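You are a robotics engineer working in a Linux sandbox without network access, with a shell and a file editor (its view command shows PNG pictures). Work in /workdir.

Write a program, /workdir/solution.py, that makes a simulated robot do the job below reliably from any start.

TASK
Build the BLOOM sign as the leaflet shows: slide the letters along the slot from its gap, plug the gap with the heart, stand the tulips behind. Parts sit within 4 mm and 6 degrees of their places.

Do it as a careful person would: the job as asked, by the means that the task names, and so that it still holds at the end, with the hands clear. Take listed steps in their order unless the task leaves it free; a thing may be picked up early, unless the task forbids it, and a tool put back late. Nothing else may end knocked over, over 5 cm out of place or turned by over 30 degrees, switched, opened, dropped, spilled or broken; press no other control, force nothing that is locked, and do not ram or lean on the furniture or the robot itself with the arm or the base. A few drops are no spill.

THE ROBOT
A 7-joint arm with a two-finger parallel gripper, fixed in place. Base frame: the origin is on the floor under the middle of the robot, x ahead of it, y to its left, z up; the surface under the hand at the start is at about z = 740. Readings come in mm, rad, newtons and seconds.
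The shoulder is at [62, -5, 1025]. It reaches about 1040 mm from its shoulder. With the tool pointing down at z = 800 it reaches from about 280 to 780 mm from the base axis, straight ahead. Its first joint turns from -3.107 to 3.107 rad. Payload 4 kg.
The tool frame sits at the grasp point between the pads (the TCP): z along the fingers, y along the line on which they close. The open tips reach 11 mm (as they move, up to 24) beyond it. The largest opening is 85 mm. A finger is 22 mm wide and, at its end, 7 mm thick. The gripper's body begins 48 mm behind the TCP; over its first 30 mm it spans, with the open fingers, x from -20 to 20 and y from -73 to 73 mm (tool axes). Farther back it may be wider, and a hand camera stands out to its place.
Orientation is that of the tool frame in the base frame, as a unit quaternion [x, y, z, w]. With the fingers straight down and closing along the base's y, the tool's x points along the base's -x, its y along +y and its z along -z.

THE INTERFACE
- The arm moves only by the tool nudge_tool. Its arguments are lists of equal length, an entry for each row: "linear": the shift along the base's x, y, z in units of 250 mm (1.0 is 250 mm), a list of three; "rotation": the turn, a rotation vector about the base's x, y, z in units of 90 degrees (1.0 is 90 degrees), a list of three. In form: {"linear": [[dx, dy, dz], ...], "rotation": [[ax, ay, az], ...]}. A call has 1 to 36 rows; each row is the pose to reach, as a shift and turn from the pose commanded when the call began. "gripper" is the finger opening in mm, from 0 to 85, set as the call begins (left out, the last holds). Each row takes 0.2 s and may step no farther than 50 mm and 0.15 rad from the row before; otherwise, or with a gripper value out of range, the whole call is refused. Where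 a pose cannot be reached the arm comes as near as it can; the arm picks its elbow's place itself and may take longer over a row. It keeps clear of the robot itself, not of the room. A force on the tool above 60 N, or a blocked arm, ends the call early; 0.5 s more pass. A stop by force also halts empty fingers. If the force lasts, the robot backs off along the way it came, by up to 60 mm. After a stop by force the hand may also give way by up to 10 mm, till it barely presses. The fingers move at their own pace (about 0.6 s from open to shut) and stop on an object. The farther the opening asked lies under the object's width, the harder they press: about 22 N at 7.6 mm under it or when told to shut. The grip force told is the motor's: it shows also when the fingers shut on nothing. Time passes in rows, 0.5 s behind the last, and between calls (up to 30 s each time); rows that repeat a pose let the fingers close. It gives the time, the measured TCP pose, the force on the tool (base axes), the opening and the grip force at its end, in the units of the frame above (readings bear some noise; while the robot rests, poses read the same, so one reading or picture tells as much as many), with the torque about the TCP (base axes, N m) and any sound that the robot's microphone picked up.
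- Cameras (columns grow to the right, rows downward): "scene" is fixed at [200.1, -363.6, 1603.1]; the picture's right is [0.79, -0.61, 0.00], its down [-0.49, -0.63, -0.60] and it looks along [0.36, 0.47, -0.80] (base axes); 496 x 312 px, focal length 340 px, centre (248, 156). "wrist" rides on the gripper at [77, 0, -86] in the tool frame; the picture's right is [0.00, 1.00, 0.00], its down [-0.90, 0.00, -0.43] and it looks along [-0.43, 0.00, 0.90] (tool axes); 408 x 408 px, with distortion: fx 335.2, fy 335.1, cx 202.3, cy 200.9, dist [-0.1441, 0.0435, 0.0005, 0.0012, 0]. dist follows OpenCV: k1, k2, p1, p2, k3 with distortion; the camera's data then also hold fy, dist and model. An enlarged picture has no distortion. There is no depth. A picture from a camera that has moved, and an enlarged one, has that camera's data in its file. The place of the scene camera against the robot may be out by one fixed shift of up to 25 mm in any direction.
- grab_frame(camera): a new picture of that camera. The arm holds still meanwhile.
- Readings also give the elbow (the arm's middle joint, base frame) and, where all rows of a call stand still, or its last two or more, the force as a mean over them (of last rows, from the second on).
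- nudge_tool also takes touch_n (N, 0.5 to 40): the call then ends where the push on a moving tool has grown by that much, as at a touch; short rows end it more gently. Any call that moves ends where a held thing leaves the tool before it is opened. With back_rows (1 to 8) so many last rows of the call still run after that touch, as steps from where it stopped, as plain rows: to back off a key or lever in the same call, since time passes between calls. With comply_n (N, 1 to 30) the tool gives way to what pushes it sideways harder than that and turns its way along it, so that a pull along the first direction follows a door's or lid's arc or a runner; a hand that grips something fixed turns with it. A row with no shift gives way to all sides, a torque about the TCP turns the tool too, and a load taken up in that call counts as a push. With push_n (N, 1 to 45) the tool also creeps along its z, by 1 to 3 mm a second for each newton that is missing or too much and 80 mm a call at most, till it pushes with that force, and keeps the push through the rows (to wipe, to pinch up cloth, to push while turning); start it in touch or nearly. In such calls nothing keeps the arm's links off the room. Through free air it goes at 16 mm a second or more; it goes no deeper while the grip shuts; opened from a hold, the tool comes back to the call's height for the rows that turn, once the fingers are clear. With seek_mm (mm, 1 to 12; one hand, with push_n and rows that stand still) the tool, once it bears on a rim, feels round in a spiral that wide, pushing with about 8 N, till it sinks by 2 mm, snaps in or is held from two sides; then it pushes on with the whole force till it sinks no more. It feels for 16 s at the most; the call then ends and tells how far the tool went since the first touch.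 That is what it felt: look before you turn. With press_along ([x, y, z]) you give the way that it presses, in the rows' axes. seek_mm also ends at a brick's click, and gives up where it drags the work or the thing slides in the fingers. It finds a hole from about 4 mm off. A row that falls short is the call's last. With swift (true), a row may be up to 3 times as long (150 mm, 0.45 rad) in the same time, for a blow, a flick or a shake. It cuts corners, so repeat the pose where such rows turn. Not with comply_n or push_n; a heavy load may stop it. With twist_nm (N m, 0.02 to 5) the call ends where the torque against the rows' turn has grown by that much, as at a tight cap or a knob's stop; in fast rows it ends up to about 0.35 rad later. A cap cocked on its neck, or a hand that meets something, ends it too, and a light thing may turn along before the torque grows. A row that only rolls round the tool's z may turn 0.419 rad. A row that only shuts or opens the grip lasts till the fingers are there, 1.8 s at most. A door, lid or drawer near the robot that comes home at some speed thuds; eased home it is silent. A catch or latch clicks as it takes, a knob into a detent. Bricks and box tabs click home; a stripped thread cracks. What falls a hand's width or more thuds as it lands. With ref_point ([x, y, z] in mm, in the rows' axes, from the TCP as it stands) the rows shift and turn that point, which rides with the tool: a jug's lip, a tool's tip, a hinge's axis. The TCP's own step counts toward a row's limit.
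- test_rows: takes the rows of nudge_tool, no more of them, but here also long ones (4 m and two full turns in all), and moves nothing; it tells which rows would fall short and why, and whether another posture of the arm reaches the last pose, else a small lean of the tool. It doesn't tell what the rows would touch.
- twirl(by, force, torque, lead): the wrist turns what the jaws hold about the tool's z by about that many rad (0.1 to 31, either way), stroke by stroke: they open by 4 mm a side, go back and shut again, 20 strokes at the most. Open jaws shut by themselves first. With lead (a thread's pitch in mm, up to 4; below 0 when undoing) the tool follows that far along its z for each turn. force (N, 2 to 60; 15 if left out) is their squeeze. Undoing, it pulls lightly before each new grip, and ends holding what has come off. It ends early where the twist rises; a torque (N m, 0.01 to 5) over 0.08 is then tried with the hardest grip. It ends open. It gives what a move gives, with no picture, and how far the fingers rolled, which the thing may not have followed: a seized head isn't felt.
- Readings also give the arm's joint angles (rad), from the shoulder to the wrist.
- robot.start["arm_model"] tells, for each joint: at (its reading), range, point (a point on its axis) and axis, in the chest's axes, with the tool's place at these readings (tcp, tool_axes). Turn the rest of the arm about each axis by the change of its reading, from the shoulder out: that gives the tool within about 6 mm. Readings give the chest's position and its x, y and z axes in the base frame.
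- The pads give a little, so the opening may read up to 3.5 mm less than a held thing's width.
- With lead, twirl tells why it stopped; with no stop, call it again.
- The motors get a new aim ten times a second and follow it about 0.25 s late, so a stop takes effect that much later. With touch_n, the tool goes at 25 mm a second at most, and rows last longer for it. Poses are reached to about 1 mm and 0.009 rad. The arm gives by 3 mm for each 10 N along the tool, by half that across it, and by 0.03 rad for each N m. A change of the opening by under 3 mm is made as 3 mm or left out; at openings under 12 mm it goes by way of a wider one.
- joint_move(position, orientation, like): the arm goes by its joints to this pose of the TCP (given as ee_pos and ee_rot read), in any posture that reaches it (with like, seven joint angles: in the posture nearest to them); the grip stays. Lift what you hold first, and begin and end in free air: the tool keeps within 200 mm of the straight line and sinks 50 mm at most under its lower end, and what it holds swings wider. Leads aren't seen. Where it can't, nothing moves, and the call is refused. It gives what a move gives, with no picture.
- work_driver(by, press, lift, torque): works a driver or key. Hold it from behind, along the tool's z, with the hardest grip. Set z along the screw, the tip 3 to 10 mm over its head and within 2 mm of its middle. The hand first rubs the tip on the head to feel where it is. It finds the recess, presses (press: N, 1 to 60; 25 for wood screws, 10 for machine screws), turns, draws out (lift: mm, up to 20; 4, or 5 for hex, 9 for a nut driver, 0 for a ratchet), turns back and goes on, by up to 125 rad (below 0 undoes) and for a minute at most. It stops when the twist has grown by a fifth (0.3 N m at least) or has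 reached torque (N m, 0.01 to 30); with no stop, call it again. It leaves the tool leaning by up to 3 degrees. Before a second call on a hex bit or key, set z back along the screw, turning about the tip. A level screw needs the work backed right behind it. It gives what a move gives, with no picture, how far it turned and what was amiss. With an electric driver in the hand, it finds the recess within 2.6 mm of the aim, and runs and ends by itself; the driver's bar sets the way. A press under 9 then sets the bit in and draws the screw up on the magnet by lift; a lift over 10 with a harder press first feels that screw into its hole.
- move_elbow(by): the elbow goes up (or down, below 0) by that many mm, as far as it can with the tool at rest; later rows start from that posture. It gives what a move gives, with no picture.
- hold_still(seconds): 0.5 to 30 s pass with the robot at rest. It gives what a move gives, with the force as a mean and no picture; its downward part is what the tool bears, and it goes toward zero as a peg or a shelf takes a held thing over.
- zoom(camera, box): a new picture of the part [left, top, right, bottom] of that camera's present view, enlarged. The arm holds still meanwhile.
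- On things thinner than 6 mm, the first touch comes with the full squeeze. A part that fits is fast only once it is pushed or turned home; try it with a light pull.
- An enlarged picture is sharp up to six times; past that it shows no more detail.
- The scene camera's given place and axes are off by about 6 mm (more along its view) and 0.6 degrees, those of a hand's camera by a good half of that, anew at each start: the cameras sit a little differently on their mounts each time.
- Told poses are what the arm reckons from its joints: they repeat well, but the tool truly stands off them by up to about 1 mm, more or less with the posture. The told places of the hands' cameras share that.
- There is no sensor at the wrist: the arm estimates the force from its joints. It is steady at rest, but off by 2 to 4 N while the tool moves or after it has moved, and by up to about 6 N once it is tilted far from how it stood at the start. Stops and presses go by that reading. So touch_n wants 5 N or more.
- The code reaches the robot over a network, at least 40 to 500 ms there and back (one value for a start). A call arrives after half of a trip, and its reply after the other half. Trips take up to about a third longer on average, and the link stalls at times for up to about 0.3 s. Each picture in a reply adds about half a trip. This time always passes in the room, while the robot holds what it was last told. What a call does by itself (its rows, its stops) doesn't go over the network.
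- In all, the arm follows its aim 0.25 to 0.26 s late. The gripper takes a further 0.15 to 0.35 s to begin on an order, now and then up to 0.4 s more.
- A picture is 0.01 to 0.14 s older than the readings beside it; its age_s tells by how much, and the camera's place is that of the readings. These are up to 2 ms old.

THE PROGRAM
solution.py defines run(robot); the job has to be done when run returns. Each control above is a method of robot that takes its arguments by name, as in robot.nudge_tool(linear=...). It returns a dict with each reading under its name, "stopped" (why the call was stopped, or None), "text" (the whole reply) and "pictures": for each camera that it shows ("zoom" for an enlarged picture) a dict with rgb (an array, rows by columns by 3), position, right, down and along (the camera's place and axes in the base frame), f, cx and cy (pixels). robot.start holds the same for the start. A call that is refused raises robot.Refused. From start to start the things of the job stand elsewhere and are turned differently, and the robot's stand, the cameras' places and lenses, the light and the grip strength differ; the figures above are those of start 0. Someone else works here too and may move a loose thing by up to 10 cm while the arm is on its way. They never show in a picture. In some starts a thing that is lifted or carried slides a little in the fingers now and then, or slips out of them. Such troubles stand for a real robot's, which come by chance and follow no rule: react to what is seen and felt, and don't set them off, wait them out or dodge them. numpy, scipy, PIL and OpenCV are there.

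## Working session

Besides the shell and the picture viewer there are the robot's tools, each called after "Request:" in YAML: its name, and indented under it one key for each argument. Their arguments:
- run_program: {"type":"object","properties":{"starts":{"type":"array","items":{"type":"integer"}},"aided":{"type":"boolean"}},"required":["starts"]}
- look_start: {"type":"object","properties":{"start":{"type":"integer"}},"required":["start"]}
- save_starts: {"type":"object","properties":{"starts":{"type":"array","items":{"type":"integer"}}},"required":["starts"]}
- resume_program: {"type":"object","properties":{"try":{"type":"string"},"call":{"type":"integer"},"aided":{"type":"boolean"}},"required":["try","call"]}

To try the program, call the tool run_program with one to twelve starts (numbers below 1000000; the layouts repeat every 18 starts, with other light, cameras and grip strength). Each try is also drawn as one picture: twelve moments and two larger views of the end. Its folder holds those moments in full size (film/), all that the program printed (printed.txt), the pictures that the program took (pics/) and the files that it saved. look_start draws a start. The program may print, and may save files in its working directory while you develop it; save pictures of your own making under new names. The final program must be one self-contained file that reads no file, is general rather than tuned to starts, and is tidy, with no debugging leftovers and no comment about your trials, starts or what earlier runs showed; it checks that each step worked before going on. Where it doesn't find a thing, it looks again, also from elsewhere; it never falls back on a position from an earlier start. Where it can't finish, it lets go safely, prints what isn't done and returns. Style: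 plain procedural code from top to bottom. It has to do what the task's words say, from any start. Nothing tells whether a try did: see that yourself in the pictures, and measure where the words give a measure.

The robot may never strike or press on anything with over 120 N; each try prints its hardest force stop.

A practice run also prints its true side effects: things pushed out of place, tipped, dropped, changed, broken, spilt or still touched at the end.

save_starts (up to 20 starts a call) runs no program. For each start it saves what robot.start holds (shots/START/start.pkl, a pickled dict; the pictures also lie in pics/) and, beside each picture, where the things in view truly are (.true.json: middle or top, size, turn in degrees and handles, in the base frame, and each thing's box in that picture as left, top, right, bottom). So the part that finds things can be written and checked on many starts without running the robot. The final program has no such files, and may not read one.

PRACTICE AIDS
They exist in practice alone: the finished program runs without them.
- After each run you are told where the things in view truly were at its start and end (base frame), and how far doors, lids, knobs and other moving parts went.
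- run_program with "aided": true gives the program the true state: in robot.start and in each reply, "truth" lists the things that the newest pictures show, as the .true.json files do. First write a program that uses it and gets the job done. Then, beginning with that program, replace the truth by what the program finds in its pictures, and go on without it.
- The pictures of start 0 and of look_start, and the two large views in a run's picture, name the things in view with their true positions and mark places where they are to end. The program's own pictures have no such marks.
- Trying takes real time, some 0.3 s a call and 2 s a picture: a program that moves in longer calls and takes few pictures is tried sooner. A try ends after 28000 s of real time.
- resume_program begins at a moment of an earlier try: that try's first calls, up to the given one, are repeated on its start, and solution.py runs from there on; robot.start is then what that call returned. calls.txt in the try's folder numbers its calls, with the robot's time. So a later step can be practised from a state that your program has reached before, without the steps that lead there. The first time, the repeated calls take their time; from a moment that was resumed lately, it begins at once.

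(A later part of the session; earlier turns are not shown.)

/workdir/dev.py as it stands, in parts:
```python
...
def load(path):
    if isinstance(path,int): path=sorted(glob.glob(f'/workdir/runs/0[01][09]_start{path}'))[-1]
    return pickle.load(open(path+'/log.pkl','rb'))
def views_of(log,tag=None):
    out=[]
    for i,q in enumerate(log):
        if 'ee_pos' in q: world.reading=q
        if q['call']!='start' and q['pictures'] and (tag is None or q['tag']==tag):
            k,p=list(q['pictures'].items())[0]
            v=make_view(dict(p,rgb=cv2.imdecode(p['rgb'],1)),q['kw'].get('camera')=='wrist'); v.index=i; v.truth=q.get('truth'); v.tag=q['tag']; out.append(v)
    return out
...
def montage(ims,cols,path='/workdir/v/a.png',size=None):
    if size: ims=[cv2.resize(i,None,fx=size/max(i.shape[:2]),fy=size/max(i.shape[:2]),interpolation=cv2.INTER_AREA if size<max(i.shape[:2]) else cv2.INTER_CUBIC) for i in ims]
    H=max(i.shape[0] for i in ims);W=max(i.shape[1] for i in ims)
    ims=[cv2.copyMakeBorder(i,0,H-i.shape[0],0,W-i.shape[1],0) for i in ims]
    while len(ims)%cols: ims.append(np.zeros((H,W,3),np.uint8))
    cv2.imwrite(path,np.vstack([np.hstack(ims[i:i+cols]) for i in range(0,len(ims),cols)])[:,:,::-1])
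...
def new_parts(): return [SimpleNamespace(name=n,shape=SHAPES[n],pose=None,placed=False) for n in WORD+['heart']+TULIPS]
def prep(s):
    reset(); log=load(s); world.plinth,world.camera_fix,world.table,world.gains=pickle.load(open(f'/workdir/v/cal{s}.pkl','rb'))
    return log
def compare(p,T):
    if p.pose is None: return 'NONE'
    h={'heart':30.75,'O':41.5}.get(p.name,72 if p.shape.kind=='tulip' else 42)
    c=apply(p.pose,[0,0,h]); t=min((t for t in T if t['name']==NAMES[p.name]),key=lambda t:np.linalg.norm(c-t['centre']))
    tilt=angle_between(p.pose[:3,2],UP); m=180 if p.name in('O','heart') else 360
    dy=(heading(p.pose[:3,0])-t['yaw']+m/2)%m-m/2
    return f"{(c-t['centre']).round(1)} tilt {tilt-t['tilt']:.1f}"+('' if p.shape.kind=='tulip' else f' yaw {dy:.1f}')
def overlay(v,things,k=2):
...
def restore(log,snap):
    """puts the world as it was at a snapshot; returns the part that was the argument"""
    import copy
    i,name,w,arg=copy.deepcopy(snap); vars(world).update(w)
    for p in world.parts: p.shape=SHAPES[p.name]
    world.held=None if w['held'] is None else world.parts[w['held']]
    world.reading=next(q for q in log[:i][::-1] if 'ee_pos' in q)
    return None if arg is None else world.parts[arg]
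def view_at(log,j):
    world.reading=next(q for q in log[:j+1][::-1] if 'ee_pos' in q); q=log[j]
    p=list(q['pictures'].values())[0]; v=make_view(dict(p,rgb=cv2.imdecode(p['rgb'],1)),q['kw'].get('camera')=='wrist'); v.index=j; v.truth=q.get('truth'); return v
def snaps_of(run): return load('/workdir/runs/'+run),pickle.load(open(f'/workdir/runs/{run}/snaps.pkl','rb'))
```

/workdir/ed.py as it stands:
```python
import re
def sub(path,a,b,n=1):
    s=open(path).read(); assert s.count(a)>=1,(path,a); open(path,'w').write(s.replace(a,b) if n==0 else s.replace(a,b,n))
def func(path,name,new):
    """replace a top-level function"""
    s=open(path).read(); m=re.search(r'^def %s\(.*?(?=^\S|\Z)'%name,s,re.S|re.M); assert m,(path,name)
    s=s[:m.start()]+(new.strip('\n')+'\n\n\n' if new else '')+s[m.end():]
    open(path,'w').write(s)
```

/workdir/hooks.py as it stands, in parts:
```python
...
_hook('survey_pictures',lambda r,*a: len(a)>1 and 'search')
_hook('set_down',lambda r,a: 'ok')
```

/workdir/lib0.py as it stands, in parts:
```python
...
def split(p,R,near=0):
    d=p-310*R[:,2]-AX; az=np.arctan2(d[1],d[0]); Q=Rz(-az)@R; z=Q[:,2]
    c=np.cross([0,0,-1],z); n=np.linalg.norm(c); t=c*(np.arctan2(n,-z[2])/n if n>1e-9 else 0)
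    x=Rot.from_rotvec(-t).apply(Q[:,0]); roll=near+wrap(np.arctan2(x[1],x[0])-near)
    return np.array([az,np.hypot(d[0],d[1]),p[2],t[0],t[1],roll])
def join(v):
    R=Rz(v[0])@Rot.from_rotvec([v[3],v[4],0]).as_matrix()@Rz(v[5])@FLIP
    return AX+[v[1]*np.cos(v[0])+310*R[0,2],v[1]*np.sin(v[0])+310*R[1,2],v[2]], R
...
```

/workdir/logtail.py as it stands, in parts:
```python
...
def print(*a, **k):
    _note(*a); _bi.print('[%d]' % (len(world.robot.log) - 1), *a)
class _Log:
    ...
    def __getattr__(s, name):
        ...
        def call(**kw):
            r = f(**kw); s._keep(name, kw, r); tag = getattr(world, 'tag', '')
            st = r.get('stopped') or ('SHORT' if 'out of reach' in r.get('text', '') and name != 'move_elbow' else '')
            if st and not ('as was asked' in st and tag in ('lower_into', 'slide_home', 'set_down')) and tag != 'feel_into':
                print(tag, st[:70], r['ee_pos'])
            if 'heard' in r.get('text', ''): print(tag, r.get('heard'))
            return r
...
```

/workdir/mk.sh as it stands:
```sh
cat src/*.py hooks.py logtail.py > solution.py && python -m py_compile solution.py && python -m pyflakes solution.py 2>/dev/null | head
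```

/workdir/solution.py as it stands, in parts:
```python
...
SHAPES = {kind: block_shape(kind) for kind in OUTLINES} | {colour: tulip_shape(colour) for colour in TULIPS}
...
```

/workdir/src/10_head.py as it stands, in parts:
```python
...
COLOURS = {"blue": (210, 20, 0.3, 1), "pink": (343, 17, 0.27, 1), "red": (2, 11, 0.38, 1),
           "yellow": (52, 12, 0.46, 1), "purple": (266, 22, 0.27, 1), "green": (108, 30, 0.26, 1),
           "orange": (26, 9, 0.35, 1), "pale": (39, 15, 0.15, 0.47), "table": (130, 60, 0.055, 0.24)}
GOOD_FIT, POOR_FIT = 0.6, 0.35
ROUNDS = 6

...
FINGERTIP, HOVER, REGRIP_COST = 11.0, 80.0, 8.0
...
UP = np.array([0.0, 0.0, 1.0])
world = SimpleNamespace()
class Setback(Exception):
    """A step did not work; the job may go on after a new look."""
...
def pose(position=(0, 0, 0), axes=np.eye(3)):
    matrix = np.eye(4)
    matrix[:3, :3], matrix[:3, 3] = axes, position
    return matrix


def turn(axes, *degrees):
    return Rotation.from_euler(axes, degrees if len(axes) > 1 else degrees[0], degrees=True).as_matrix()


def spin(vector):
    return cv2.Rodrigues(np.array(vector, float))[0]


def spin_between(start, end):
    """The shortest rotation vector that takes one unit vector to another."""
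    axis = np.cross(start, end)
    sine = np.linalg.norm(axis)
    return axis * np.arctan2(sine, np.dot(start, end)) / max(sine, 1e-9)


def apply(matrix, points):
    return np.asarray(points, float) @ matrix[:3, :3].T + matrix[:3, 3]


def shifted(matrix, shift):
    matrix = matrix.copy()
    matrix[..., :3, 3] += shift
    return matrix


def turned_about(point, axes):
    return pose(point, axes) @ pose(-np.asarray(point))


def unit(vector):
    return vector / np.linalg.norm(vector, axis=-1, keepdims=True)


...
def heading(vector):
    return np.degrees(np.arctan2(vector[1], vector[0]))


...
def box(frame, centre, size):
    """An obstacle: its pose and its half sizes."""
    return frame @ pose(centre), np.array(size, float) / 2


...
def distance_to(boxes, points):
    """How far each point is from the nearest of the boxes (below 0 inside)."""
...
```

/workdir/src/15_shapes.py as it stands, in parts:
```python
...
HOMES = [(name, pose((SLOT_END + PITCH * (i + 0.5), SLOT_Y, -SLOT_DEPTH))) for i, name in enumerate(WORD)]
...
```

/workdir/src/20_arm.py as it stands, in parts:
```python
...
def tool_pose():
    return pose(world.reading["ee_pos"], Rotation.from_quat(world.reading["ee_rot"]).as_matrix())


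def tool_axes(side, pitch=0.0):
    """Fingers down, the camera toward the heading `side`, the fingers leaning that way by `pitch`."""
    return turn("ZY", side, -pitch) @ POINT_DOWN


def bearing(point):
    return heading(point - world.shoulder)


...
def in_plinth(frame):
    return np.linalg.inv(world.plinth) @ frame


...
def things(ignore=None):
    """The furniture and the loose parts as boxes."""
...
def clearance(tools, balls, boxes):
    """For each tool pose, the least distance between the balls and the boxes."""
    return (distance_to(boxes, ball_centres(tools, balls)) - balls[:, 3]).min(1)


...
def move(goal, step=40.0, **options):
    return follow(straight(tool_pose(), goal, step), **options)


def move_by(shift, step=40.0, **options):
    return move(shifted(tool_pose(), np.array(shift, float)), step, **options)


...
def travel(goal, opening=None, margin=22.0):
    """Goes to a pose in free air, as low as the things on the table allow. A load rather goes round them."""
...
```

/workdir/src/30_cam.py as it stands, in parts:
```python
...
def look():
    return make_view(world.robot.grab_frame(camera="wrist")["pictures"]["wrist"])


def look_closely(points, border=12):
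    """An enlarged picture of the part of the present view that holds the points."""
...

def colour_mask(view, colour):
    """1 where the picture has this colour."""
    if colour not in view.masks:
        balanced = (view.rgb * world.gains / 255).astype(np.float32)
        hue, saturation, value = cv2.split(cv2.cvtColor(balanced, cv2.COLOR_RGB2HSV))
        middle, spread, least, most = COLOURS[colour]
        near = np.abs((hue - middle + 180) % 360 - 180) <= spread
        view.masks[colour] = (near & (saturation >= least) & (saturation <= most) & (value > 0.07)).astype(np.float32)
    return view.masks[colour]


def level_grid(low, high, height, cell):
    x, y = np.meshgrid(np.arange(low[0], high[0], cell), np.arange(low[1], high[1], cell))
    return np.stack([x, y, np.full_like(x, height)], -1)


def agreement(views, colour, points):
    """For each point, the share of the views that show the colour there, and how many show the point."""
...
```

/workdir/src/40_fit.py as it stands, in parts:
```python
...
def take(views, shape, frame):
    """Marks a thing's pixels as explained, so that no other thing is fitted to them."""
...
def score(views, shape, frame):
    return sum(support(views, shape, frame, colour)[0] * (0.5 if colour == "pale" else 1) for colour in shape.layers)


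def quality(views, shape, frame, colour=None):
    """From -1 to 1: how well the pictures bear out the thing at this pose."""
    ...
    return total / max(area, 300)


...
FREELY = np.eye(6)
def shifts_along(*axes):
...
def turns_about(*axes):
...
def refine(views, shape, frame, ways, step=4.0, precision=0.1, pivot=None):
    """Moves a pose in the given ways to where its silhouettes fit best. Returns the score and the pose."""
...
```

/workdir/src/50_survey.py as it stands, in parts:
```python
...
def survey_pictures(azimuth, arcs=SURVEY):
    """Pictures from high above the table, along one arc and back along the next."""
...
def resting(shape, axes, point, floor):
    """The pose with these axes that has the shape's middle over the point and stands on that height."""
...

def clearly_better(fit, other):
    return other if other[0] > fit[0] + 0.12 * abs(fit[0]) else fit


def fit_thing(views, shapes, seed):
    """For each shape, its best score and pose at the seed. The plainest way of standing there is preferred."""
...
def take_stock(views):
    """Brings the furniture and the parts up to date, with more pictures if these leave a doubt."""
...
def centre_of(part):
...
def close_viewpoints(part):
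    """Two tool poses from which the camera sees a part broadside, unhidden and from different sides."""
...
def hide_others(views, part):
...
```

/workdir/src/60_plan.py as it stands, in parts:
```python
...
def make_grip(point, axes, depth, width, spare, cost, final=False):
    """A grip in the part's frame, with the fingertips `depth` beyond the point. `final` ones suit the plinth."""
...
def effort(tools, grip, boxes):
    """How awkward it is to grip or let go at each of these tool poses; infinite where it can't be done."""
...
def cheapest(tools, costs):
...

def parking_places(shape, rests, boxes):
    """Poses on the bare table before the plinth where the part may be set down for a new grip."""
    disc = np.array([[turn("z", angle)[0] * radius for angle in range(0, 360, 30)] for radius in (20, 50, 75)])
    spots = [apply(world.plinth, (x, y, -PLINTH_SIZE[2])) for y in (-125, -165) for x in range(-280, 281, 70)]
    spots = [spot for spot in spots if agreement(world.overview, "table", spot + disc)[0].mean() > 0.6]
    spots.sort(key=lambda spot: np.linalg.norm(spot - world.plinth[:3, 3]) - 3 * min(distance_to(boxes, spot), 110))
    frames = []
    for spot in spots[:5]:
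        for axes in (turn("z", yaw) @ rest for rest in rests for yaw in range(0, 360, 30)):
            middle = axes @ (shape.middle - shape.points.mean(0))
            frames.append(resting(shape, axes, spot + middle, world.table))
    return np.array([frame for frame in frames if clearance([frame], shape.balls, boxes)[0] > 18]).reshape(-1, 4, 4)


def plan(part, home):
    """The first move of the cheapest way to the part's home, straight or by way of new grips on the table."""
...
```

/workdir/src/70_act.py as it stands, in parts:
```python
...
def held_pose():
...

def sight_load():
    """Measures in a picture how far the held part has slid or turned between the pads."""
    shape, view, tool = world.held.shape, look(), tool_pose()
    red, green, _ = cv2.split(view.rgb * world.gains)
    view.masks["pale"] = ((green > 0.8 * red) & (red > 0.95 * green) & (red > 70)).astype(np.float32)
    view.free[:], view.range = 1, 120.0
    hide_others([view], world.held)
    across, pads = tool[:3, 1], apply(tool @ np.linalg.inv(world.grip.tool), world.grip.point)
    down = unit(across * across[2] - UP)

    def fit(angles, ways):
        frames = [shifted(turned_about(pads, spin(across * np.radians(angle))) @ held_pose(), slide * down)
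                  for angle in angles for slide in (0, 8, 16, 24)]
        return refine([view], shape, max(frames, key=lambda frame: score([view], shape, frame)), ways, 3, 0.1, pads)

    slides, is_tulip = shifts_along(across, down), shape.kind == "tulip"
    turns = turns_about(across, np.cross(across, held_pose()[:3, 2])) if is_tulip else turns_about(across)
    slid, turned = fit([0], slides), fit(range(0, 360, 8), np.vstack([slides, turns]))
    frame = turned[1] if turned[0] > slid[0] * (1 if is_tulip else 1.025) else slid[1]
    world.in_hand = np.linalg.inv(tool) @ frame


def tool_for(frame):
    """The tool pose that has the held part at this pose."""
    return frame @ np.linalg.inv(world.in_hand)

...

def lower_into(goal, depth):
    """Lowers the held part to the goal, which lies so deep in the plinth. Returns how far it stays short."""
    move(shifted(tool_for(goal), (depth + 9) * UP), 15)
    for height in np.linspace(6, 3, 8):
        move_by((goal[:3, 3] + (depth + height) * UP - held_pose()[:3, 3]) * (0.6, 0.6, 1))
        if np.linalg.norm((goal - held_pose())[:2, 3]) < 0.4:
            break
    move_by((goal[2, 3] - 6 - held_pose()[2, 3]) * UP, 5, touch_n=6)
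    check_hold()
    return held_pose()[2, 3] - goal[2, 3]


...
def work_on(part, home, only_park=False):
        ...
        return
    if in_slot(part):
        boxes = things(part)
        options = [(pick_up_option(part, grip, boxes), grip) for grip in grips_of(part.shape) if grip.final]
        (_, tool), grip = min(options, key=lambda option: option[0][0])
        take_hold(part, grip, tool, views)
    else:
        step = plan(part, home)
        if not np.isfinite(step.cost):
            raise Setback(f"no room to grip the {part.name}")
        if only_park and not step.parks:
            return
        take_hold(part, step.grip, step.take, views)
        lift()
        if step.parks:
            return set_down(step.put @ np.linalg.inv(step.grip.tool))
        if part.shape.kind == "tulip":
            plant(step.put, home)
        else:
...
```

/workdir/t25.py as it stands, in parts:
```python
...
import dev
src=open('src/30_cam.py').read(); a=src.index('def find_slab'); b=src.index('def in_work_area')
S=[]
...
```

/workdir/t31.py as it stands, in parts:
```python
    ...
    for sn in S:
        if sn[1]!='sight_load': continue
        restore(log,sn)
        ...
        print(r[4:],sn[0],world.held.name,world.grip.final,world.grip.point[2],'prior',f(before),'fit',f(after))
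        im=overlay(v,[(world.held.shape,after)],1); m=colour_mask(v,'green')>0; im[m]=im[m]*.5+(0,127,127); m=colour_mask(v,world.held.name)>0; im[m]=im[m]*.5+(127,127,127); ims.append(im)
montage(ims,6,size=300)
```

View /workdir/v/a.png

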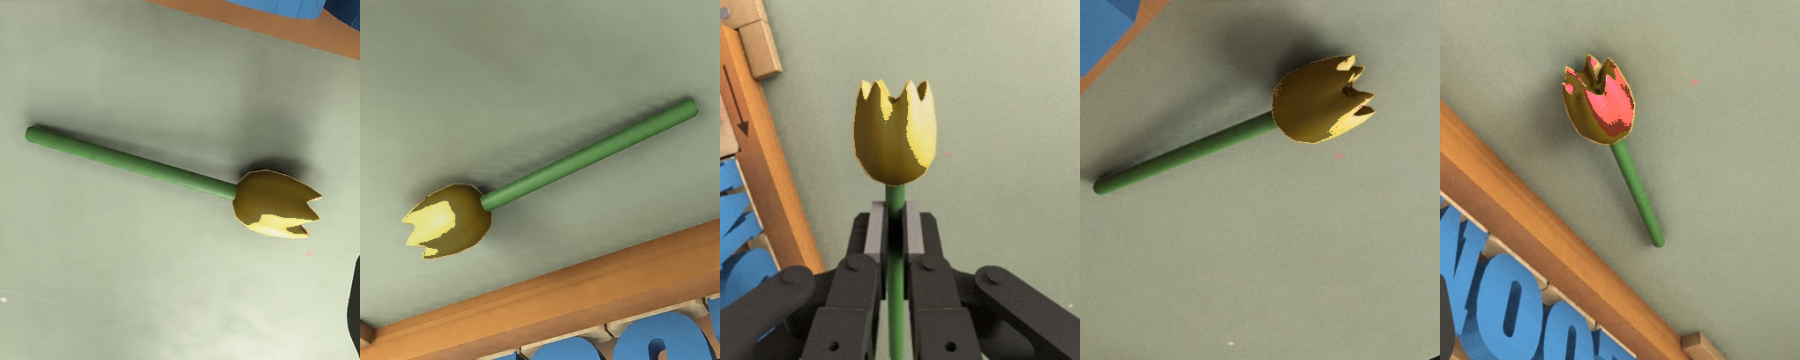

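```bash
cd /workdir; cat > /tmp/e.py <<'EOF'
import sys; sys.path.insert(0,'/workdir')
from ed import *
sub('src/10_head.py','''GOOD_FIT, POOR_FIT''','''HIGHLIGHTS = {"yellow": (68, 20, 0.16, 1), "pink": (325, 25, 0.13, 1)}
GOOD_FIT, POOR_FIT''')
func('src/30_cam.py','colour_mask','''def colour_mask(view, colour):
    """1 where the picture has this colour, or a washed-out highlight within a patch of it."""
    if colour not in view.masks:
        balanced = (view.rgb * world.gains / 255).astype(np.float32)
        hue, saturation, value = cv2.split(cv2.cvtColor(balanced, cv2.COLOR_RGB2HSV))

        def within(middle, spread, least, most):
            return (np.abs((hue - middle + 180) % 360 - 180) <= spread) & (saturation >= least) & (saturation <= most)

        mask = within(*COLOURS[colour]) & (value > 0.07)
        if colour in HIGHLIGHTS:
            patches = ndimage.label(mask | within(*HIGHLIGHTS[colour]) & (view.rgb[..., 0] > 190))[0]
            share = np.bincount(patches.ravel(), mask.ravel()) / np.bincount(patches.ravel())
            mask |= share[patches] > 0.4
        view.masks[colour] = mask.astype(np.float32)
    return view.masks[colour]
''')
func('src/70_act.py','sight_load','''def sight_load():
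    """Measures in a picture how far the held part has slid or turned between the pads."""
    shape, view, tool = world.held.shape, look(), tool_pose()
    red, green, _ = cv2.split(view.rgb * world.gains)
    view.masks["pale"] = ((green > 0.8 * red) & (red > 0.95 * green) & (red > 70)).astype(np.float32)
    view.range, is_tulip = 120.0, shape.kind == "tulip"
    view.free |= sum(colour_mask(view, colour) for colour in shape.layers) > 0 if is_tulip else 1
    hide_others([view], world.held)
    across, pads = tool[:3, 1], apply(tool @ np.linalg.inv(world.grip.tool), world.grip.point)
    down, athwart = unit(across * across[2] - UP), np.cross(across, held_pose()[:3, 2])

    def fit(angles, leans, turns):
        frames = [shifted(turned_about(pads, spin(across * angle) @ spin(athwart * lean)) @ held_pose(), slide * down)
                  for angle in np.radians(angles) for lean in np.radians(leans) for slide in (0, 8, 16, 24)]
        frame = max(frames, key=lambda frame: score([view], shape, frame))
        return refine([view], shape, frame, np.vstack([shifts_along(across, down)] + turns), 3, 0.1, pads)

    if is_tulip:
        leans, turns = range(-8, 9, 4), [turns_about(across, athwart)]
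        near = fit(range(-16, 17, 4), leans, turns) if world.grip.final else fit([0], [0], [])
        frame = clearly_better(near, fit(range(0, 360, 8), leans, turns))[1]
    else:
        frame = clearly_better(fit([0], [0], []), fit(range(0, 360, 8), [0], [turns_about(across)]), 0.025)[1]
    world.in_hand = np.linalg.inv(tool) @ frame
''')
func('src/50_survey.py','clearly_better','''def clearly_better(fit, other, by=0.12):
    return other if other[0] > fit[0] + by * abs(fit[0]) else fit
''')
EOF
python /tmp/e.py; python t31.py 015_start0 015_start1 015_start5 015_start16
```

```text
start0 73 yellow False 124.0 prior [ 0.1 -0.   0.8] 0.4 1428 fit [ 0.7 -0.  -0.4] 0.4 1483
start0 245 purple True 124.0 prior [-0.1  0.9  0.2] -1.0 1117 fit [ 0.5  3.5 -0.6] 1.8 1166
start0 322 red False 82.0 prior [-0.6  1.7 -0.4] -0.9 1531 fit [-0.4  1.8 -1. ] -0.9 1543
start0 340 red True 124.0 prior [-0.1 -0.2  0.8] 0.1 1058 fit [0.8 1.1 0.6] 1.3 1131
start1 268 red True 124.0 prior [-1.3  0.1  0.8] 0.3 1006 fit [0.5 0.7 1.6] 2.1 1061
start1 290 yellow False 82.0 prior [-1.3 -0.5 -0.3] 0.4 1020 fit [-1.2 -0.6 -1.3] 0.4 1029
start5 248 red True 124.0 prior [-0.9  1.4 -0.3] 0.3 1048 fit [-0.2  2.1 -1.7] 0.9 1086
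start5 277 purple True 124.0 prior [-0.4  1.   0. ] 0.3 1000 fit [-0.   1.8 -1.9] 0.6 1042
start5 305 yellow False 124.0 prior [ 0.5  0.5 -1. ] -0.5 984 fit [-0.2  0.1 -0.3] -0.5 1011
start5 323 yellow True 124.0 prior [-0.3  1.1 -0.4] 0.2 928 fit [ 0.2  1.5 -0.5] 0.7 950
start16 223 purple True 124.0 prior [ 4.4 -0.4 -0.5] -5.7 776 fit [-0.7  0.  -0.3] -0.0 1226
start16 261 purple False 82.0 prior [-0.  -0.3 -0.2] 0.1 838 fit [-0.9 -0.8  5.4] 0.1 971
start16 279 purple True 124.0 prior [-0.7  0.2  0.9] -0.9 1036 fit [-0.7  0.7  0.8] 0.6 1081
start16 307 red False 68.0 prior [-0.6  0.3 -0.2] 0.1 852 fit [-1.1  0.3  7.6] 0.1 904
start16 358 yellow False 124.0 prior [0.6 0.5 0.1] 0.2 1115 fit [ 0.2  0.2 -1.3] 0.2 1138
start16 376 yellow True 124.0 prior [-0.5  1.   0.3] 0.2 1155 fit [-1.4  1.9  0.2] 0.9 1199
```

```bash
cd /workdir; cat > t33.py <<'EOF'
exec(open("dev.py").read())
for r in sys.argv[1:]:
    log,S=snaps_of(r); out=[]
    for sn in S:
        if sn[1]!='inspect': continue
        part=restore(log,sn)
        idx=[j for j in range(sn[0],min(sn[0]+9,len(log))) if log[j]['call']=='zoom' and log[j]['tag']=='inspect'][:2]
        V=[view_at(log,j) for j in idx]; hide_others(V,part); t=time.time()
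        (s,f),=fit_thing(V,[part.shape],centre_of(part)); part.pose=f
        import re
        c=compare(part,V[0].truth+V[1].truth); x=np.abs([float(a) for a in re.findall(r'-?\d+\.\d*',c)])
        out.append(f"{part.name} {quality(V,part.shape,f):.2f}/{quality(V,part.shape,f,list(part.shape.layers)[1]):.2f}"+(f' {c} {time.time()-t:.0f}s' if x.max()>2 else ''))
    print(r,'; '.join(out))
EOF
python t33.py 015_start0 015_start1 015_start3 > /tmp/a.txt & python t33.py 015_start5 015_start9 015_start16 > /tmp/b.txt; wait; cat /tmp/a.txt /tmp/b.txt
```

```text
015_start0 yellow 0.84/0.83; B 0.94/0.12; L 0.89/0.01; O 0.95/0.52; O 0.94/0.52; M 0.93/-0.11; heart 0.94/0.64; purple 0.74/0.40; yellow 0.73/0.80; red 0.78/0.83; red 0.72/0.78; yellow 0.77/0.77
015_start1 B 0.92/-0.28; L 0.94/-0.31; O 0.95/0.01; O 0.96/-0.11; M 0.95/-0.39; heart 0.94/0.14; heart 0.94/0.07; red 0.71/0.46; yellow 0.81/0.83; yellow 0.81/0.76
015_start3 B 0.96/-0.12; L 0.93/0.16; L 0.72/-0.25 [-1.  -1.  -2.5] tilt 29.0 yaw -118.6 1s
015_start5 B 0.94/0.49; B 0.84/0.51; L 0.91/0.48; O 0.93/0.52; O 0.95/0.57; M 0.92/0.41; heart 0.95/0.65; red 0.81/0.39; purple 0.77/0.38; yellow 0.80/0.85; yellow 0.73/0.78
015_start9 B 0.94/0.49; L 0.91/0.46; O 0.92/0.56; O 0.85/0.26 [0.7 1.3 2.1] tilt 21.0 yaw 88.7 1s
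015_start16 B 0.93/0.49; L 0.92/0.48; O 0.94/0.53; O 0.92/0.56; M 0.93/0.49; heart 0.95/0.65; purple 0.74/0.32; purple 0.76/0.83; purple 0.70/0.81; red 0.71/0.84; red 0.71/0.71; yellow 0.80/0.61; yellow 0.76/0.78; red 0.83/0.77
```

```bash
cd /workdir; cat > /tmp/e.py <<'EOF'
import sys; sys.path.insert(0,'/workdir')
from ed import *
sub('src/10_head.py','GOOD_FIT, POOR_FIT = 0.6, 0.35','SHARP_FIT, GOOD_FIT, POOR_FIT = 0.87, 0.6, 0.35')
func('src/50_survey.py','inspect','''def fit_leaning(views, shape, near):
    """The best score and pose of a letter or the heart that may lean any way, with its middle about as in `near`."""
    middle = apply(near, shape.middle)
    frames = [pose(middle - axes @ shape.middle, axes) for axes in Rotation.random(900, 1).as_matrix()]
    frames.sort(key=lambda frame: -score(views, shape, frame))
    fits = [refine(views, shape, frame, FREELY, 8, 1) for frame in [near] + frames[:7]]
    return refine(views, shape, max(fits, key=lambda fit: fit[0])[1], FREELY, 2)


def identify(views, part):
    """Which of the loose parts of this one's colour the close pictures show, and its pose."""
    alike = [other for other in world.parts if other.shape.colour == part.shape.colour and not other.placed]
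    rivals = list({other.name: other for other in alike + [part]}.values())
    fits = fit_thing(views, [rival.shape for rival in rivals], centre_of(part))
    winner, (_, frame) = max(zip(rivals, fits), key=lambda pair: pair[1][0])
    if quality(views, winner.shape, frame) < POOR_FIT:
        raise Setback(f"the {part.name} is not where it was")
    if part.shape.kind != "tulip" and (frame[2, 2] < 0.9999 or quality(views, winner.shape, frame) < SHARP_FIT):
        fits = [clearly_better(fit, fit_leaning(views, rival.shape, fit[1]), 0.03) for rival, fit in zip(rivals, fits)]
        winner, (_, frame) = max(zip(rivals, fits), key=lambda pair: pair[1][0])
    return winner, frame


def inspect(part):
    """Measures a part from close by. Returns the pictures, or None if it turned out to be another letter."""
    views, normal = [], 2 if part.shape.kind == "tulip" else 1
    for _ in range(2):
        for tool in close_viewpoints(part):
            travel(tool, 85)
            views.append(look_closely(apply(part.pose, part.shape.points), border=20))
        hide_others(views, part)
        winner, frame = identify(views, part)
        change = np.linalg.inv(part.pose) @ frame
        part.pose = winner.pose
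        winner.pose = frame
        if winner is not part:
            return None
        as_expected = np.linalg.norm(apply(change, part.shape.middle) - part.shape.middle) < 12
        if as_expected and abs(change[normal, normal]) > 0.9 and quality(views, part.shape, frame) > GOOD_FIT:
            break
    if quality(views, part.shape, part.pose) < GOOD_FIT - 0.1:
        raise Setback(f"the {part.name} is not clearly seen")
    return views
''')
EOF
python /tmp/e.py; cat > t34.py <<'EOF'
exec(open("dev.py").read())
ims=[]
for a in sys.argv[1:]:
    r,k=a.split(':'); log,S=snaps_of(r); sn=[s for s in S if s[1]=='inspect'][int(k)]
    part=restore(log,sn)
    idx=[j for j in range(sn[0],min(sn[0]+9,len(log))) if log[j]['call']=='zoom' and log[j]['tag']=='inspect'][:2]
    world.overview=[view_at(log,j) for j in range(sn[0]) if log[j]['call']=='grab_frame' and log[j]['tag']=='survey_pictures'][-11:]
    V=[view_at(log,j) for j in idx]; hide_others(V,part); t=time.time()
    w,f=identify(V,part); w.pose=f
    print(r,part.name,w.name,compare(w,V[0].truth+V[1].truth),f'{quality(V,w.shape,f):.2f} {time.time()-t:.0f}s')
    ims+=[overlay(v,[(w.shape,f)],1) for v in V]
    home=next(h for n,h in HOMES if n==w.name); s=plan(w,home); print(s.cost,s.parks,s.take[:3,2],s.grip.width,s.grip.point)
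montage(ims,4,size=360)
EOF
python t34.py 015_start3:-1 015_start9:-1 015_start5:1 015_start16:-1
```

```text
015_start3 L L [-0.2 -0.3 -0.6] tilt -0.9 yaw -0.2 0.94 9s
19.595711567923175 True [-0.22  0.27 -0.94] 56 [ 0.  0. 12.]
015_start9 O O [ 1.   1.4 -0.2] tilt -0.5 yaw 0.1 0.97 6s
28.461404408925716 True [ 0.03  0.   -1.  ] 56 [ 0.  0. 12.]
015_start5 B B [ 0.  -0.6 -0.4] tilt 0.0 yaw 0.1 0.84 10s
1.8780559371598649 False [ 0.  0. -1.] 14.0 [ 0.  0. 50.]
015_start16 red red [-0.6 -0.6  0.4] tilt -0.0 0.83 0s
inf False [-0.12 -0.92 -0.37] 31 [  0.   0. 124.]
```

View /workdir/v/a.png

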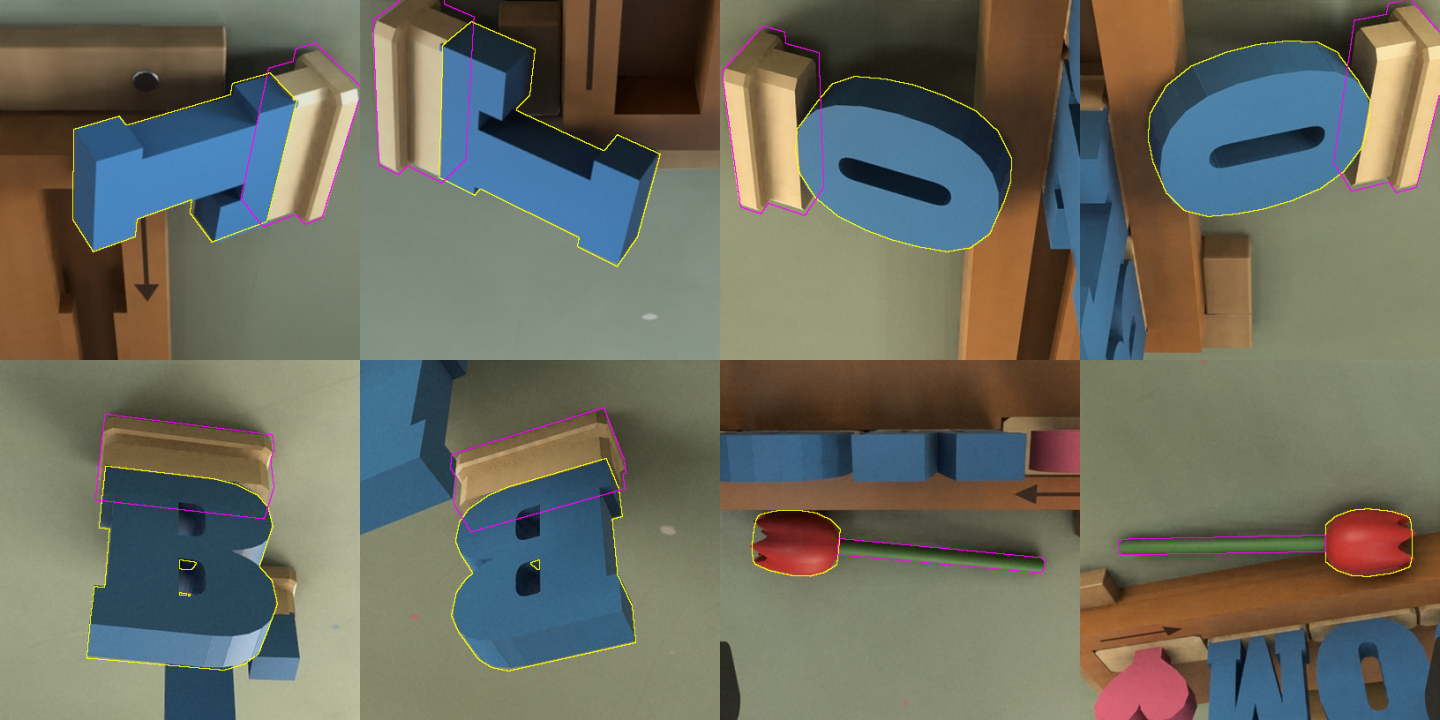

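```bash
cd /workdir; cat > /tmp/e.py <<'EOF'
import sys; sys.path.insert(0,'/workdir')
from ed import *
sub('src/60_plan.py','''def parking_places(shape, rests, boxes):
    """Poses on the bare table before the plinth where the part may be set down for a new grip."""
    disc = np.array([[turn("z", angle)[0] * radius for angle in range(0, 360, 30)] for radius in (20, 50, 75)])
''','''def bareness(spot):
    """The share of bare table that the overview shows around a spot."""
    disc = np.array([[turn("z", angle)[0] * radius for angle in range(0, 360, 30)] for radius in (20, 50, 75)])
    return agreement(world.overview, "table", np.append(spot[:2], world.table) + disc)[0].mean()


def parking_places(shape, rests, boxes):
    """Poses on the bare table before the plinth where the part may be set down for a new grip."""
''')
sub('src/60_plan.py','if agreement(world.overview, "table", spot + disc)[0].mean() > 0.6]','if bareness(spot) > 0.6]')
s=open('src/60_plan.py').read().rstrip('\n')+'''


def plan_drag(part):
    """The tool pose that has the shut fingertips on top of a part, and the shift that draws it most into the open."""
    boxes, balls = things(part), part.shape.balls
    line = centre_of(part) + np.outer(np.arange(60), UP)
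    top = line[distance_to([box(part.pose, *piece) for piece in part.shape.boxes], line) < 0][-1]
    grips = [make_grip(top, tool_axes(side, pitch), 0, 0, 0, abs(pitch) / 10)
             for side in range(0, 360, 20) for pitch in (0, 12, -12, 25, -25, 38, -38, 52)]
    tools = np.array([grip.tool for grip in grips])
    at_start = effort(tools, grips[0], boxes) + [grip.cost for grip in grips]
    fallen = shifted(part.pose, (world.table - apply(part.pose, part.shape.points)[:, 2].min()) * UP)
    best = np.inf, None, None
    for shift in (length * turn("z", way)[0] for way in range(0, 360, 20) for length in (40, 70, 110)):
        free = clearance([shifted(part.pose, shift * f) for f in np.linspace(0, 1, 10)], balls, boxes)
        if free.min() > min(free[0], 4) - 2:
            costs = at_start + sum(effort(shifted(tools, shift * f), grips[0], boxes) for f in (0.5, 1))
            radius = np.linalg.norm((top + shift - world.shoulder)[:2])
            costs += max(abs(radius - 530) - 130, 0) / 3 - min(clearance([shifted(fallen, shift)], balls, boxes)[0], 60)
            costs += np.linalg.norm(shift) / 10 - 40 * bareness(top + shift)
            if costs.min() < best[0]:
                best = *cheapest(tools, costs), shift
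    if best[1] is None:
        raise Setback(f"no room to grip the {part.name}")
    return best[1:]


'''
open('src/60_plan.py','w').write(s)
sub('src/70_act.py','''def lower_into(''','''def drag_clear(part):
    """Presses a fingertip lightly on a part that has no room for a grip, and draws it into the open."""
    tool, shift = plan_drag(part)
    travel(tool @ pose((0, 0, -HOVER)), 0)
    move(tool @ pose((0, 0, -15)), 20, touch_n=10)
    move_by(-25 * UP + 15 * tool[:3, 2] * (1, 1, 0), 5, touch_n=5)
    move_by(shift, 4, push_n=7, press_along=[0, 0, -1])
    move_by(15 * UP, 15)
    move(tool_pose() @ pose((0, 0, -HOVER)), 25)
    take_stock(survey_pictures(bearing(world.plinth[:3, 3])))


def lower_into(''')
sub('src/70_act.py','''        if not np.isfinite(step.cost):
            raise Setback(f"no room to grip the {part.name}")
''','''        if not np.isfinite(step.cost):
            return drag_clear(part)
''')
EOF
python /tmp/e.py; cat > t35.py <<'EOF'
exec(open("dev.py").read())
seed=int(sys.argv[1]); rng=np.random.default_rng(seed); N=int(sys.argv[2]); res=[]
def pts(shape,f):
    g=[]
    for c,s in shape.boxes:
        a=np.array(np.meshgrid(*[np.linspace(-x/2,x/2,max(2,int(x/7))) for x in s])).reshape(3,-1).T+c; g.append(a)
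    return apply(f,np.vstack(g))
def drop(part):
    sh=part.shape; boxes=things(part)
    while True:
        spot=apply(world.plinth,(rng.uniform(-260,260),rng.uniform(-130,140),0)); yaw=turn('z',rng.uniform(0,360)); mode=rng.uniform()
        if mode<0.6:
            rest=sh.rests[rng.choice(len(sh.rests),p=[.2,.3,.3,.08,.08,.04]) if sh.kind!='tulip' else 0]
            top=distance_to(world.furniture[:1],np.append(spot[:2],world.plinth[2,3]-1))<-0.5
            f=resting(sh,yaw@rest,spot+(0 if sh.kind!='tulip' else yaw@[-35,0,0]),world.plinth[2,3]+.2 if top else world.table); kind='top' if top else 'flat'
        else:
            rest=turn('x',rng.choice([-1,1])*rng.uniform(55,125)) if sh.kind!='tulip' else turn('y',-rng.uniform(65,105))
            f=resting(sh,yaw@rest,spot,world.table); kind='lean'
        P=pts(sh,f); d=distance_to(boxes,P).min()
        if kind=='lean':
            if -.5<d<1.5 and distance_to(boxes,P-2*UP).min()<d-1: return f,kind
        elif -.5<d<30: return f,kind
for n in range(N):
    s=int(rng.integers(18)); log=prep(s); world.overview=views_of(log,'survey'); world.furniture,poses=pickle.load(open(f'v/parts{s}.pkl','rb'))
    world.parts=new_parts(); k=int(rng.integers(9)); order=list(range(6))+list(6+rng.permutation(3))
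    for j,i in enumerate(order): world.parts[i].pose=poses[i] if j>=k else world.plinth@HOMES[i][1]
    part=world.parts[order[k]]; home=HOMES[order[k]][1]; part.pose,kind=drop(part); p0=in_plinth(part.pose); c0=apply(p0,part.shape.middle); t=time.time(); out='';
    for d in range(4):
        st=plan(part,home)
        if np.isfinite(st.cost): out+=f'ok {st.cost:.0f}'; break
        try: tool,shift=plan_drag(part)
        except Setback: out+='NODRAG'; break
        out+=f'drag{(world.plinth[:3,:3].T@shift)[:2].round()} '
        f=shifted(part.pose,shift); sh=part.shape
        if sh.kind=='tulip':
            ax=f[:3,2]; along=unit(ax*(1,1,0)); head=centre_of(part)+0.8*along*(shift@along)+0.5*(shift-along*(shift@along)); ax=unit((head-part.pose[:3,3])*(1,1,0))
            g=resting(sh,turn('z',heading(ax)+180)@sh.rests[0],head,world.table)
        else:
            rest=max(sh.rests,key=lambda r:r[2]@f[2,:3]); g=resting(sh,spin(spin_between(f[:3,:3]@rest[2],UP))@f[:3,:3],apply(f,sh.middle),world.table)
        part.pose=g if distance_to(things(part),pts(sh,g)).min()>-1 else f
    else: out+='FAIL'
    if 'drag' in out or 'ok' not in out: print(s,part.name,kind,c0.round(),p0[:3,2].round(1),out,f'{time.time()-t:.0f}s',flush=True)
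    res.append('ok' in out)
print(np.mean(res))
EOF
python t8.py 0 1 2 3 4 5 6 7 8 >/dev/null & python t8.py 9 10 11 12 13 14 15 16 17 >/dev/null; wait; timeout 400 python t35.py 0 45 > /tmp/a.txt 2>&1 & timeout 400 python t35.py 1 45 > /tmp/b.txt 2>&1; wait; cat /tmp/a.txt /tmp/b.txt
```

```text
7 red top [67. 34. 16.] [ 0.9 -0.3  0.1] drag[-14.  38.] ok 6 15s
1.0
12 B flat [ 13. -90. -21.] [ 1.  -0.2 -0.1] drag[ 45. -54.] ok 15 9s
3 heart flat [-110.   81.   -8.] [-0.  0. -1.] drag[-17.  36.] ok 30 8s
16 O top [26. 21.  9.] [ 1.  -0.  -0.1] drag[-45.  54.] ok 28 13s
12 O flat [ 130. -107.  -21.] [ 0.4 -0.9 -0.1] drag[-24. -66.] ok 15 10s
1 M flat [190. 102.   2.] [ 0. -0. -1.] drag[-6. 70.] drag[ 36. -17.] drag[-40.   3.] drag[40. -3.] FAIL 14s
0.9777777777777777
```

```bash
cd /workdir; sed -i "s/_hook('set_down',lambda r,a: 'ok')/_hook('set_down',lambda r,a: 'ok')\n_hook('plan_drag',lambda r,p: f'{p.name} {_r(r[1],0)} {_r(r[0][:3,2],2)}')/" hooks.py; sed -i 's/^ROUNDS = 6/ROUNDS = 8/' src/10_head.py; sh mk.sh
```

```text
(no output)
```

Request:
resume_program:
  try: "015_start16"
  call: 388
  aided: true

```text
start 16: the program ran to its end; ended at 1478 s after 274 calls; force stops 0; side effects: none; picture: runs/019_start16/film.png
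truly, at the start (base frame, mm): sign letter b middle [466.0, -266.0, 782.0], turned -100.0 degrees; sign letter l middle [473.0, -65.0, 782.0], turned -120.0 degrees; sign letter o middle [495.0, 480.0, 781.0], turned 92.0 degrees; sign letter o middle [550.0, 377.0, 781.0], turned 29.0 degrees; sign letter m middle [782.0, -121.0, 782.0], turned -104.0 degrees; heart block middle [657.0, 415.0, 771.0], turned 75.0 degrees; red wooden tulip middle [703.0, 3.0, 751.0], turned -135.0 degrees; yellow wooden tulip middle [697.0, 258.0, 751.0], turned 124.0 degrees; purple wooden tulip middle [712.0, 139.0, 818.0], turned -90.0 degrees
truly, at the end (base frame, mm): sign letter b middle [572.0, 285.0, 794.0], turned -90.0 degrees; sign letter l middle [571.0, 229.0, 794.0], turned -90.0 degrees; sign letter o middle [571.0, 173.0, 793.0], turned -90.0 degrees; sign letter o middle [572.0, 117.0, 793.0], turned -90.0 degrees; sign letter m middle [572.0, 62.0, 794.0], turned -90.0 degrees; heart block middle [572.0, 1.0, 783.0], turned 90.0 degrees; red wooden tulip middle [520.0, 75.0, 751.0], turned 169.0 degrees; yellow wooden tulip middle [613.0, 141.0, 820.0], turned -168.0 degrees; purple wooden tulip middle [614.0, 29.0, 820.0], turned -167.0 degrees; slotted sign plinth middle [590.0, 141.0, 755.0], turned -90.0 degrees; drying block middle [710.0, 140.0, 755.0], turned -90.0 degrees
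[36] Setback: the plinth's holes are not seen
[70] Setback: the plinth's holes are not seen
[104] Setback: the plinth's holes are not seen
[138] Setback: the plinth's holes are not seen
[172] Setback: the plinth's holes are not seen
[206] Setback: the plinth's holes are not seen
[240] Setback: the plinth's holes are not seen
[274] Setback: the plinth's holes are not seen
[274] Not done: B, L, O, O, M, heart, red, yellow, purple
[274] rims 0 parks 0 tilts [84, 0, 0] real 820
```

```bash
cd /workdir; cat runs/019_start16/notes.txt
```

```text
Setback: the plinth's holes are not seen
Setback: the plinth's holes are not seen
Setback: the plinth's holes are not seen
Setback: the plinth's holes are not seen
Setback: the plinth's holes are not seen
Setback: the plinth's holes are not seen
Setback: the plinth's holes are not seen
Setback: the plinth's holes are not seen
Not done: B, L, O, O, M, heart, red, yellow, purple
rims 0 parks 0 tilts [84, 0, 0] real 820
```

```bash
cd /workdir; cat > mkres.py <<'EOF'
import sys,pickle,os,base64
run,call=sys.argv[1],int(sys.argv[2]); S=pickle.load(open(f'/workdir/runs/{run}/snaps.pkl','rb'))
sn=[s for s in S if s[0]<=call+1][-1]; os.system('sh mk.sh')
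open('solution.py','a').write(f'''
import base64
_sw=start_world
def start_world(robot):
    _sw(robot); vars(world).update(_pk.loads(base64.b64decode({base64.b64encode(pickle.dumps(sn[2]))!r})))
    for p in world.parts:
        p.shape=SHAPES[p.name]
        if p.placed: p.home=next(h for n,h in HOMES if n==p.name and np.allclose(h,p.home))
    world.held=None; world.overview=[None]
''')
print(sn[0],sn[1])
EOF
python mkres.py 015_start16 388
```

```text
386 inspect
```

Request:
resume_program:
  try: "015_start16"
  call: 388
  aided: true

```text
start 16: the program ran to its end; ended at 1193 s after 114 calls; force stops 0; side effects: none; picture: runs/020_start16/film.png
truly, at the start (base frame, mm): sign letter b middle [466.0, -266.0, 782.0], turned -100.0 degrees; sign letter l middle [473.0, -65.0, 782.0], turned -120.0 degrees; sign letter o middle [495.0, 480.0, 781.0], turned 92.0 degrees; sign letter o middle [550.0, 377.0, 781.0], turned 29.0 degrees; sign letter m middle [782.0, -121.0, 782.0], turned -104.0 degrees; heart block middle [657.0, 415.0, 771.0], turned 75.0 degrees; red wooden tulip middle [703.0, 3.0, 751.0], turned -135.0 degrees; yellow wooden tulip middle [697.0, 258.0, 751.0], turned 124.0 degrees; purple wooden tulip middle [712.0, 139.0, 818.0], turned -90.0 degrees
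truly, at the end (base frame, mm): sign letter b middle [572.0, 285.0, 794.0], turned -90.0 degrees; sign letter l middle [571.0, 229.0, 794.0], turned -90.0 degrees; sign letter o middle [571.0, 173.0, 793.0], turned -90.0 degrees; sign letter o middle [572.0, 117.0, 793.0], turned -90.0 degrees; sign letter m middle [572.0, 62.0, 794.0], turned -90.0 degrees; heart block middle [572.0, 1.0, 783.0], turned 90.0 degrees; red wooden tulip middle [615.0, 255.0, 820.0], turned -135.0 degrees; yellow wooden tulip middle [614.0, 141.0, 820.0], turned -169.0 degrees; purple wooden tulip middle [614.0, 29.0, 820.0], turned -167.0 degrees; slotted sign plinth middle [590.0, 141.0, 755.0], turned -90.0 degrees; drying block middle [710.0, 140.0, 755.0], turned -90.0 degrees
[32] inspect stopped in row 6: the force on the tool changed by as much as was aske [521.6, 129.5, 794.4]
[64] inspect stopped in row 6: the force on the tool changed by as much as was aske [513.7, 125.9, 795.7]
[114] The sign is built.
[114] rims 0 parks 0 tilts [2, 0, 0] real 418
```

```bash
cd /workdir; cat runs/020_start16/notes.txt
```

```text
[25] take_stock B* L* O* O* M* heart* red yellow* purple*
[29] plan_drag red [-70.0, -0.0, 0.0] [0.16, -0.13, -0.98]
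inspect stopped in row 6: the force on the tool changed by as much as was aske [521.6, 129.5, 794.4]
[57] take_stock B* L* O* O* M* heart* red yellow* purple*
[61] plan_drag red [-70.0, -0.0, 0.0] [0.0, 0.0, -1.0]
inspect stopped in row 6: the force on the tool changed by as much as was aske [513.7, 125.9, 795.7]
[89] take_stock B* L* O* O* M* heart* red yellow* purple*
[99] take_hold red w 31.2 s 124 tilt 46
[103] sight_load red moved [-4.7, 4.5, 1.5] turned 3 err[0.2, -1.6, 1.2] tilt 3.2/3
[112] confirm red err[-1.1, -3.1, 0.0] tilt 0.0/2
The sign is built.
rims 0 parks 0 tilts [2, 0, 0] real 418
```

```bash
cd /workdir; sed -i "s/'lower_into', 'slide_home', 'set_down')/'lower_into', 'slide_home', 'set_down', 'drag_clear')/" logtail.py; echo "_hook('drag_clear',lambda r,a: '')" >> hooks.py; sh mk.sh
```

```text
(no output)
```

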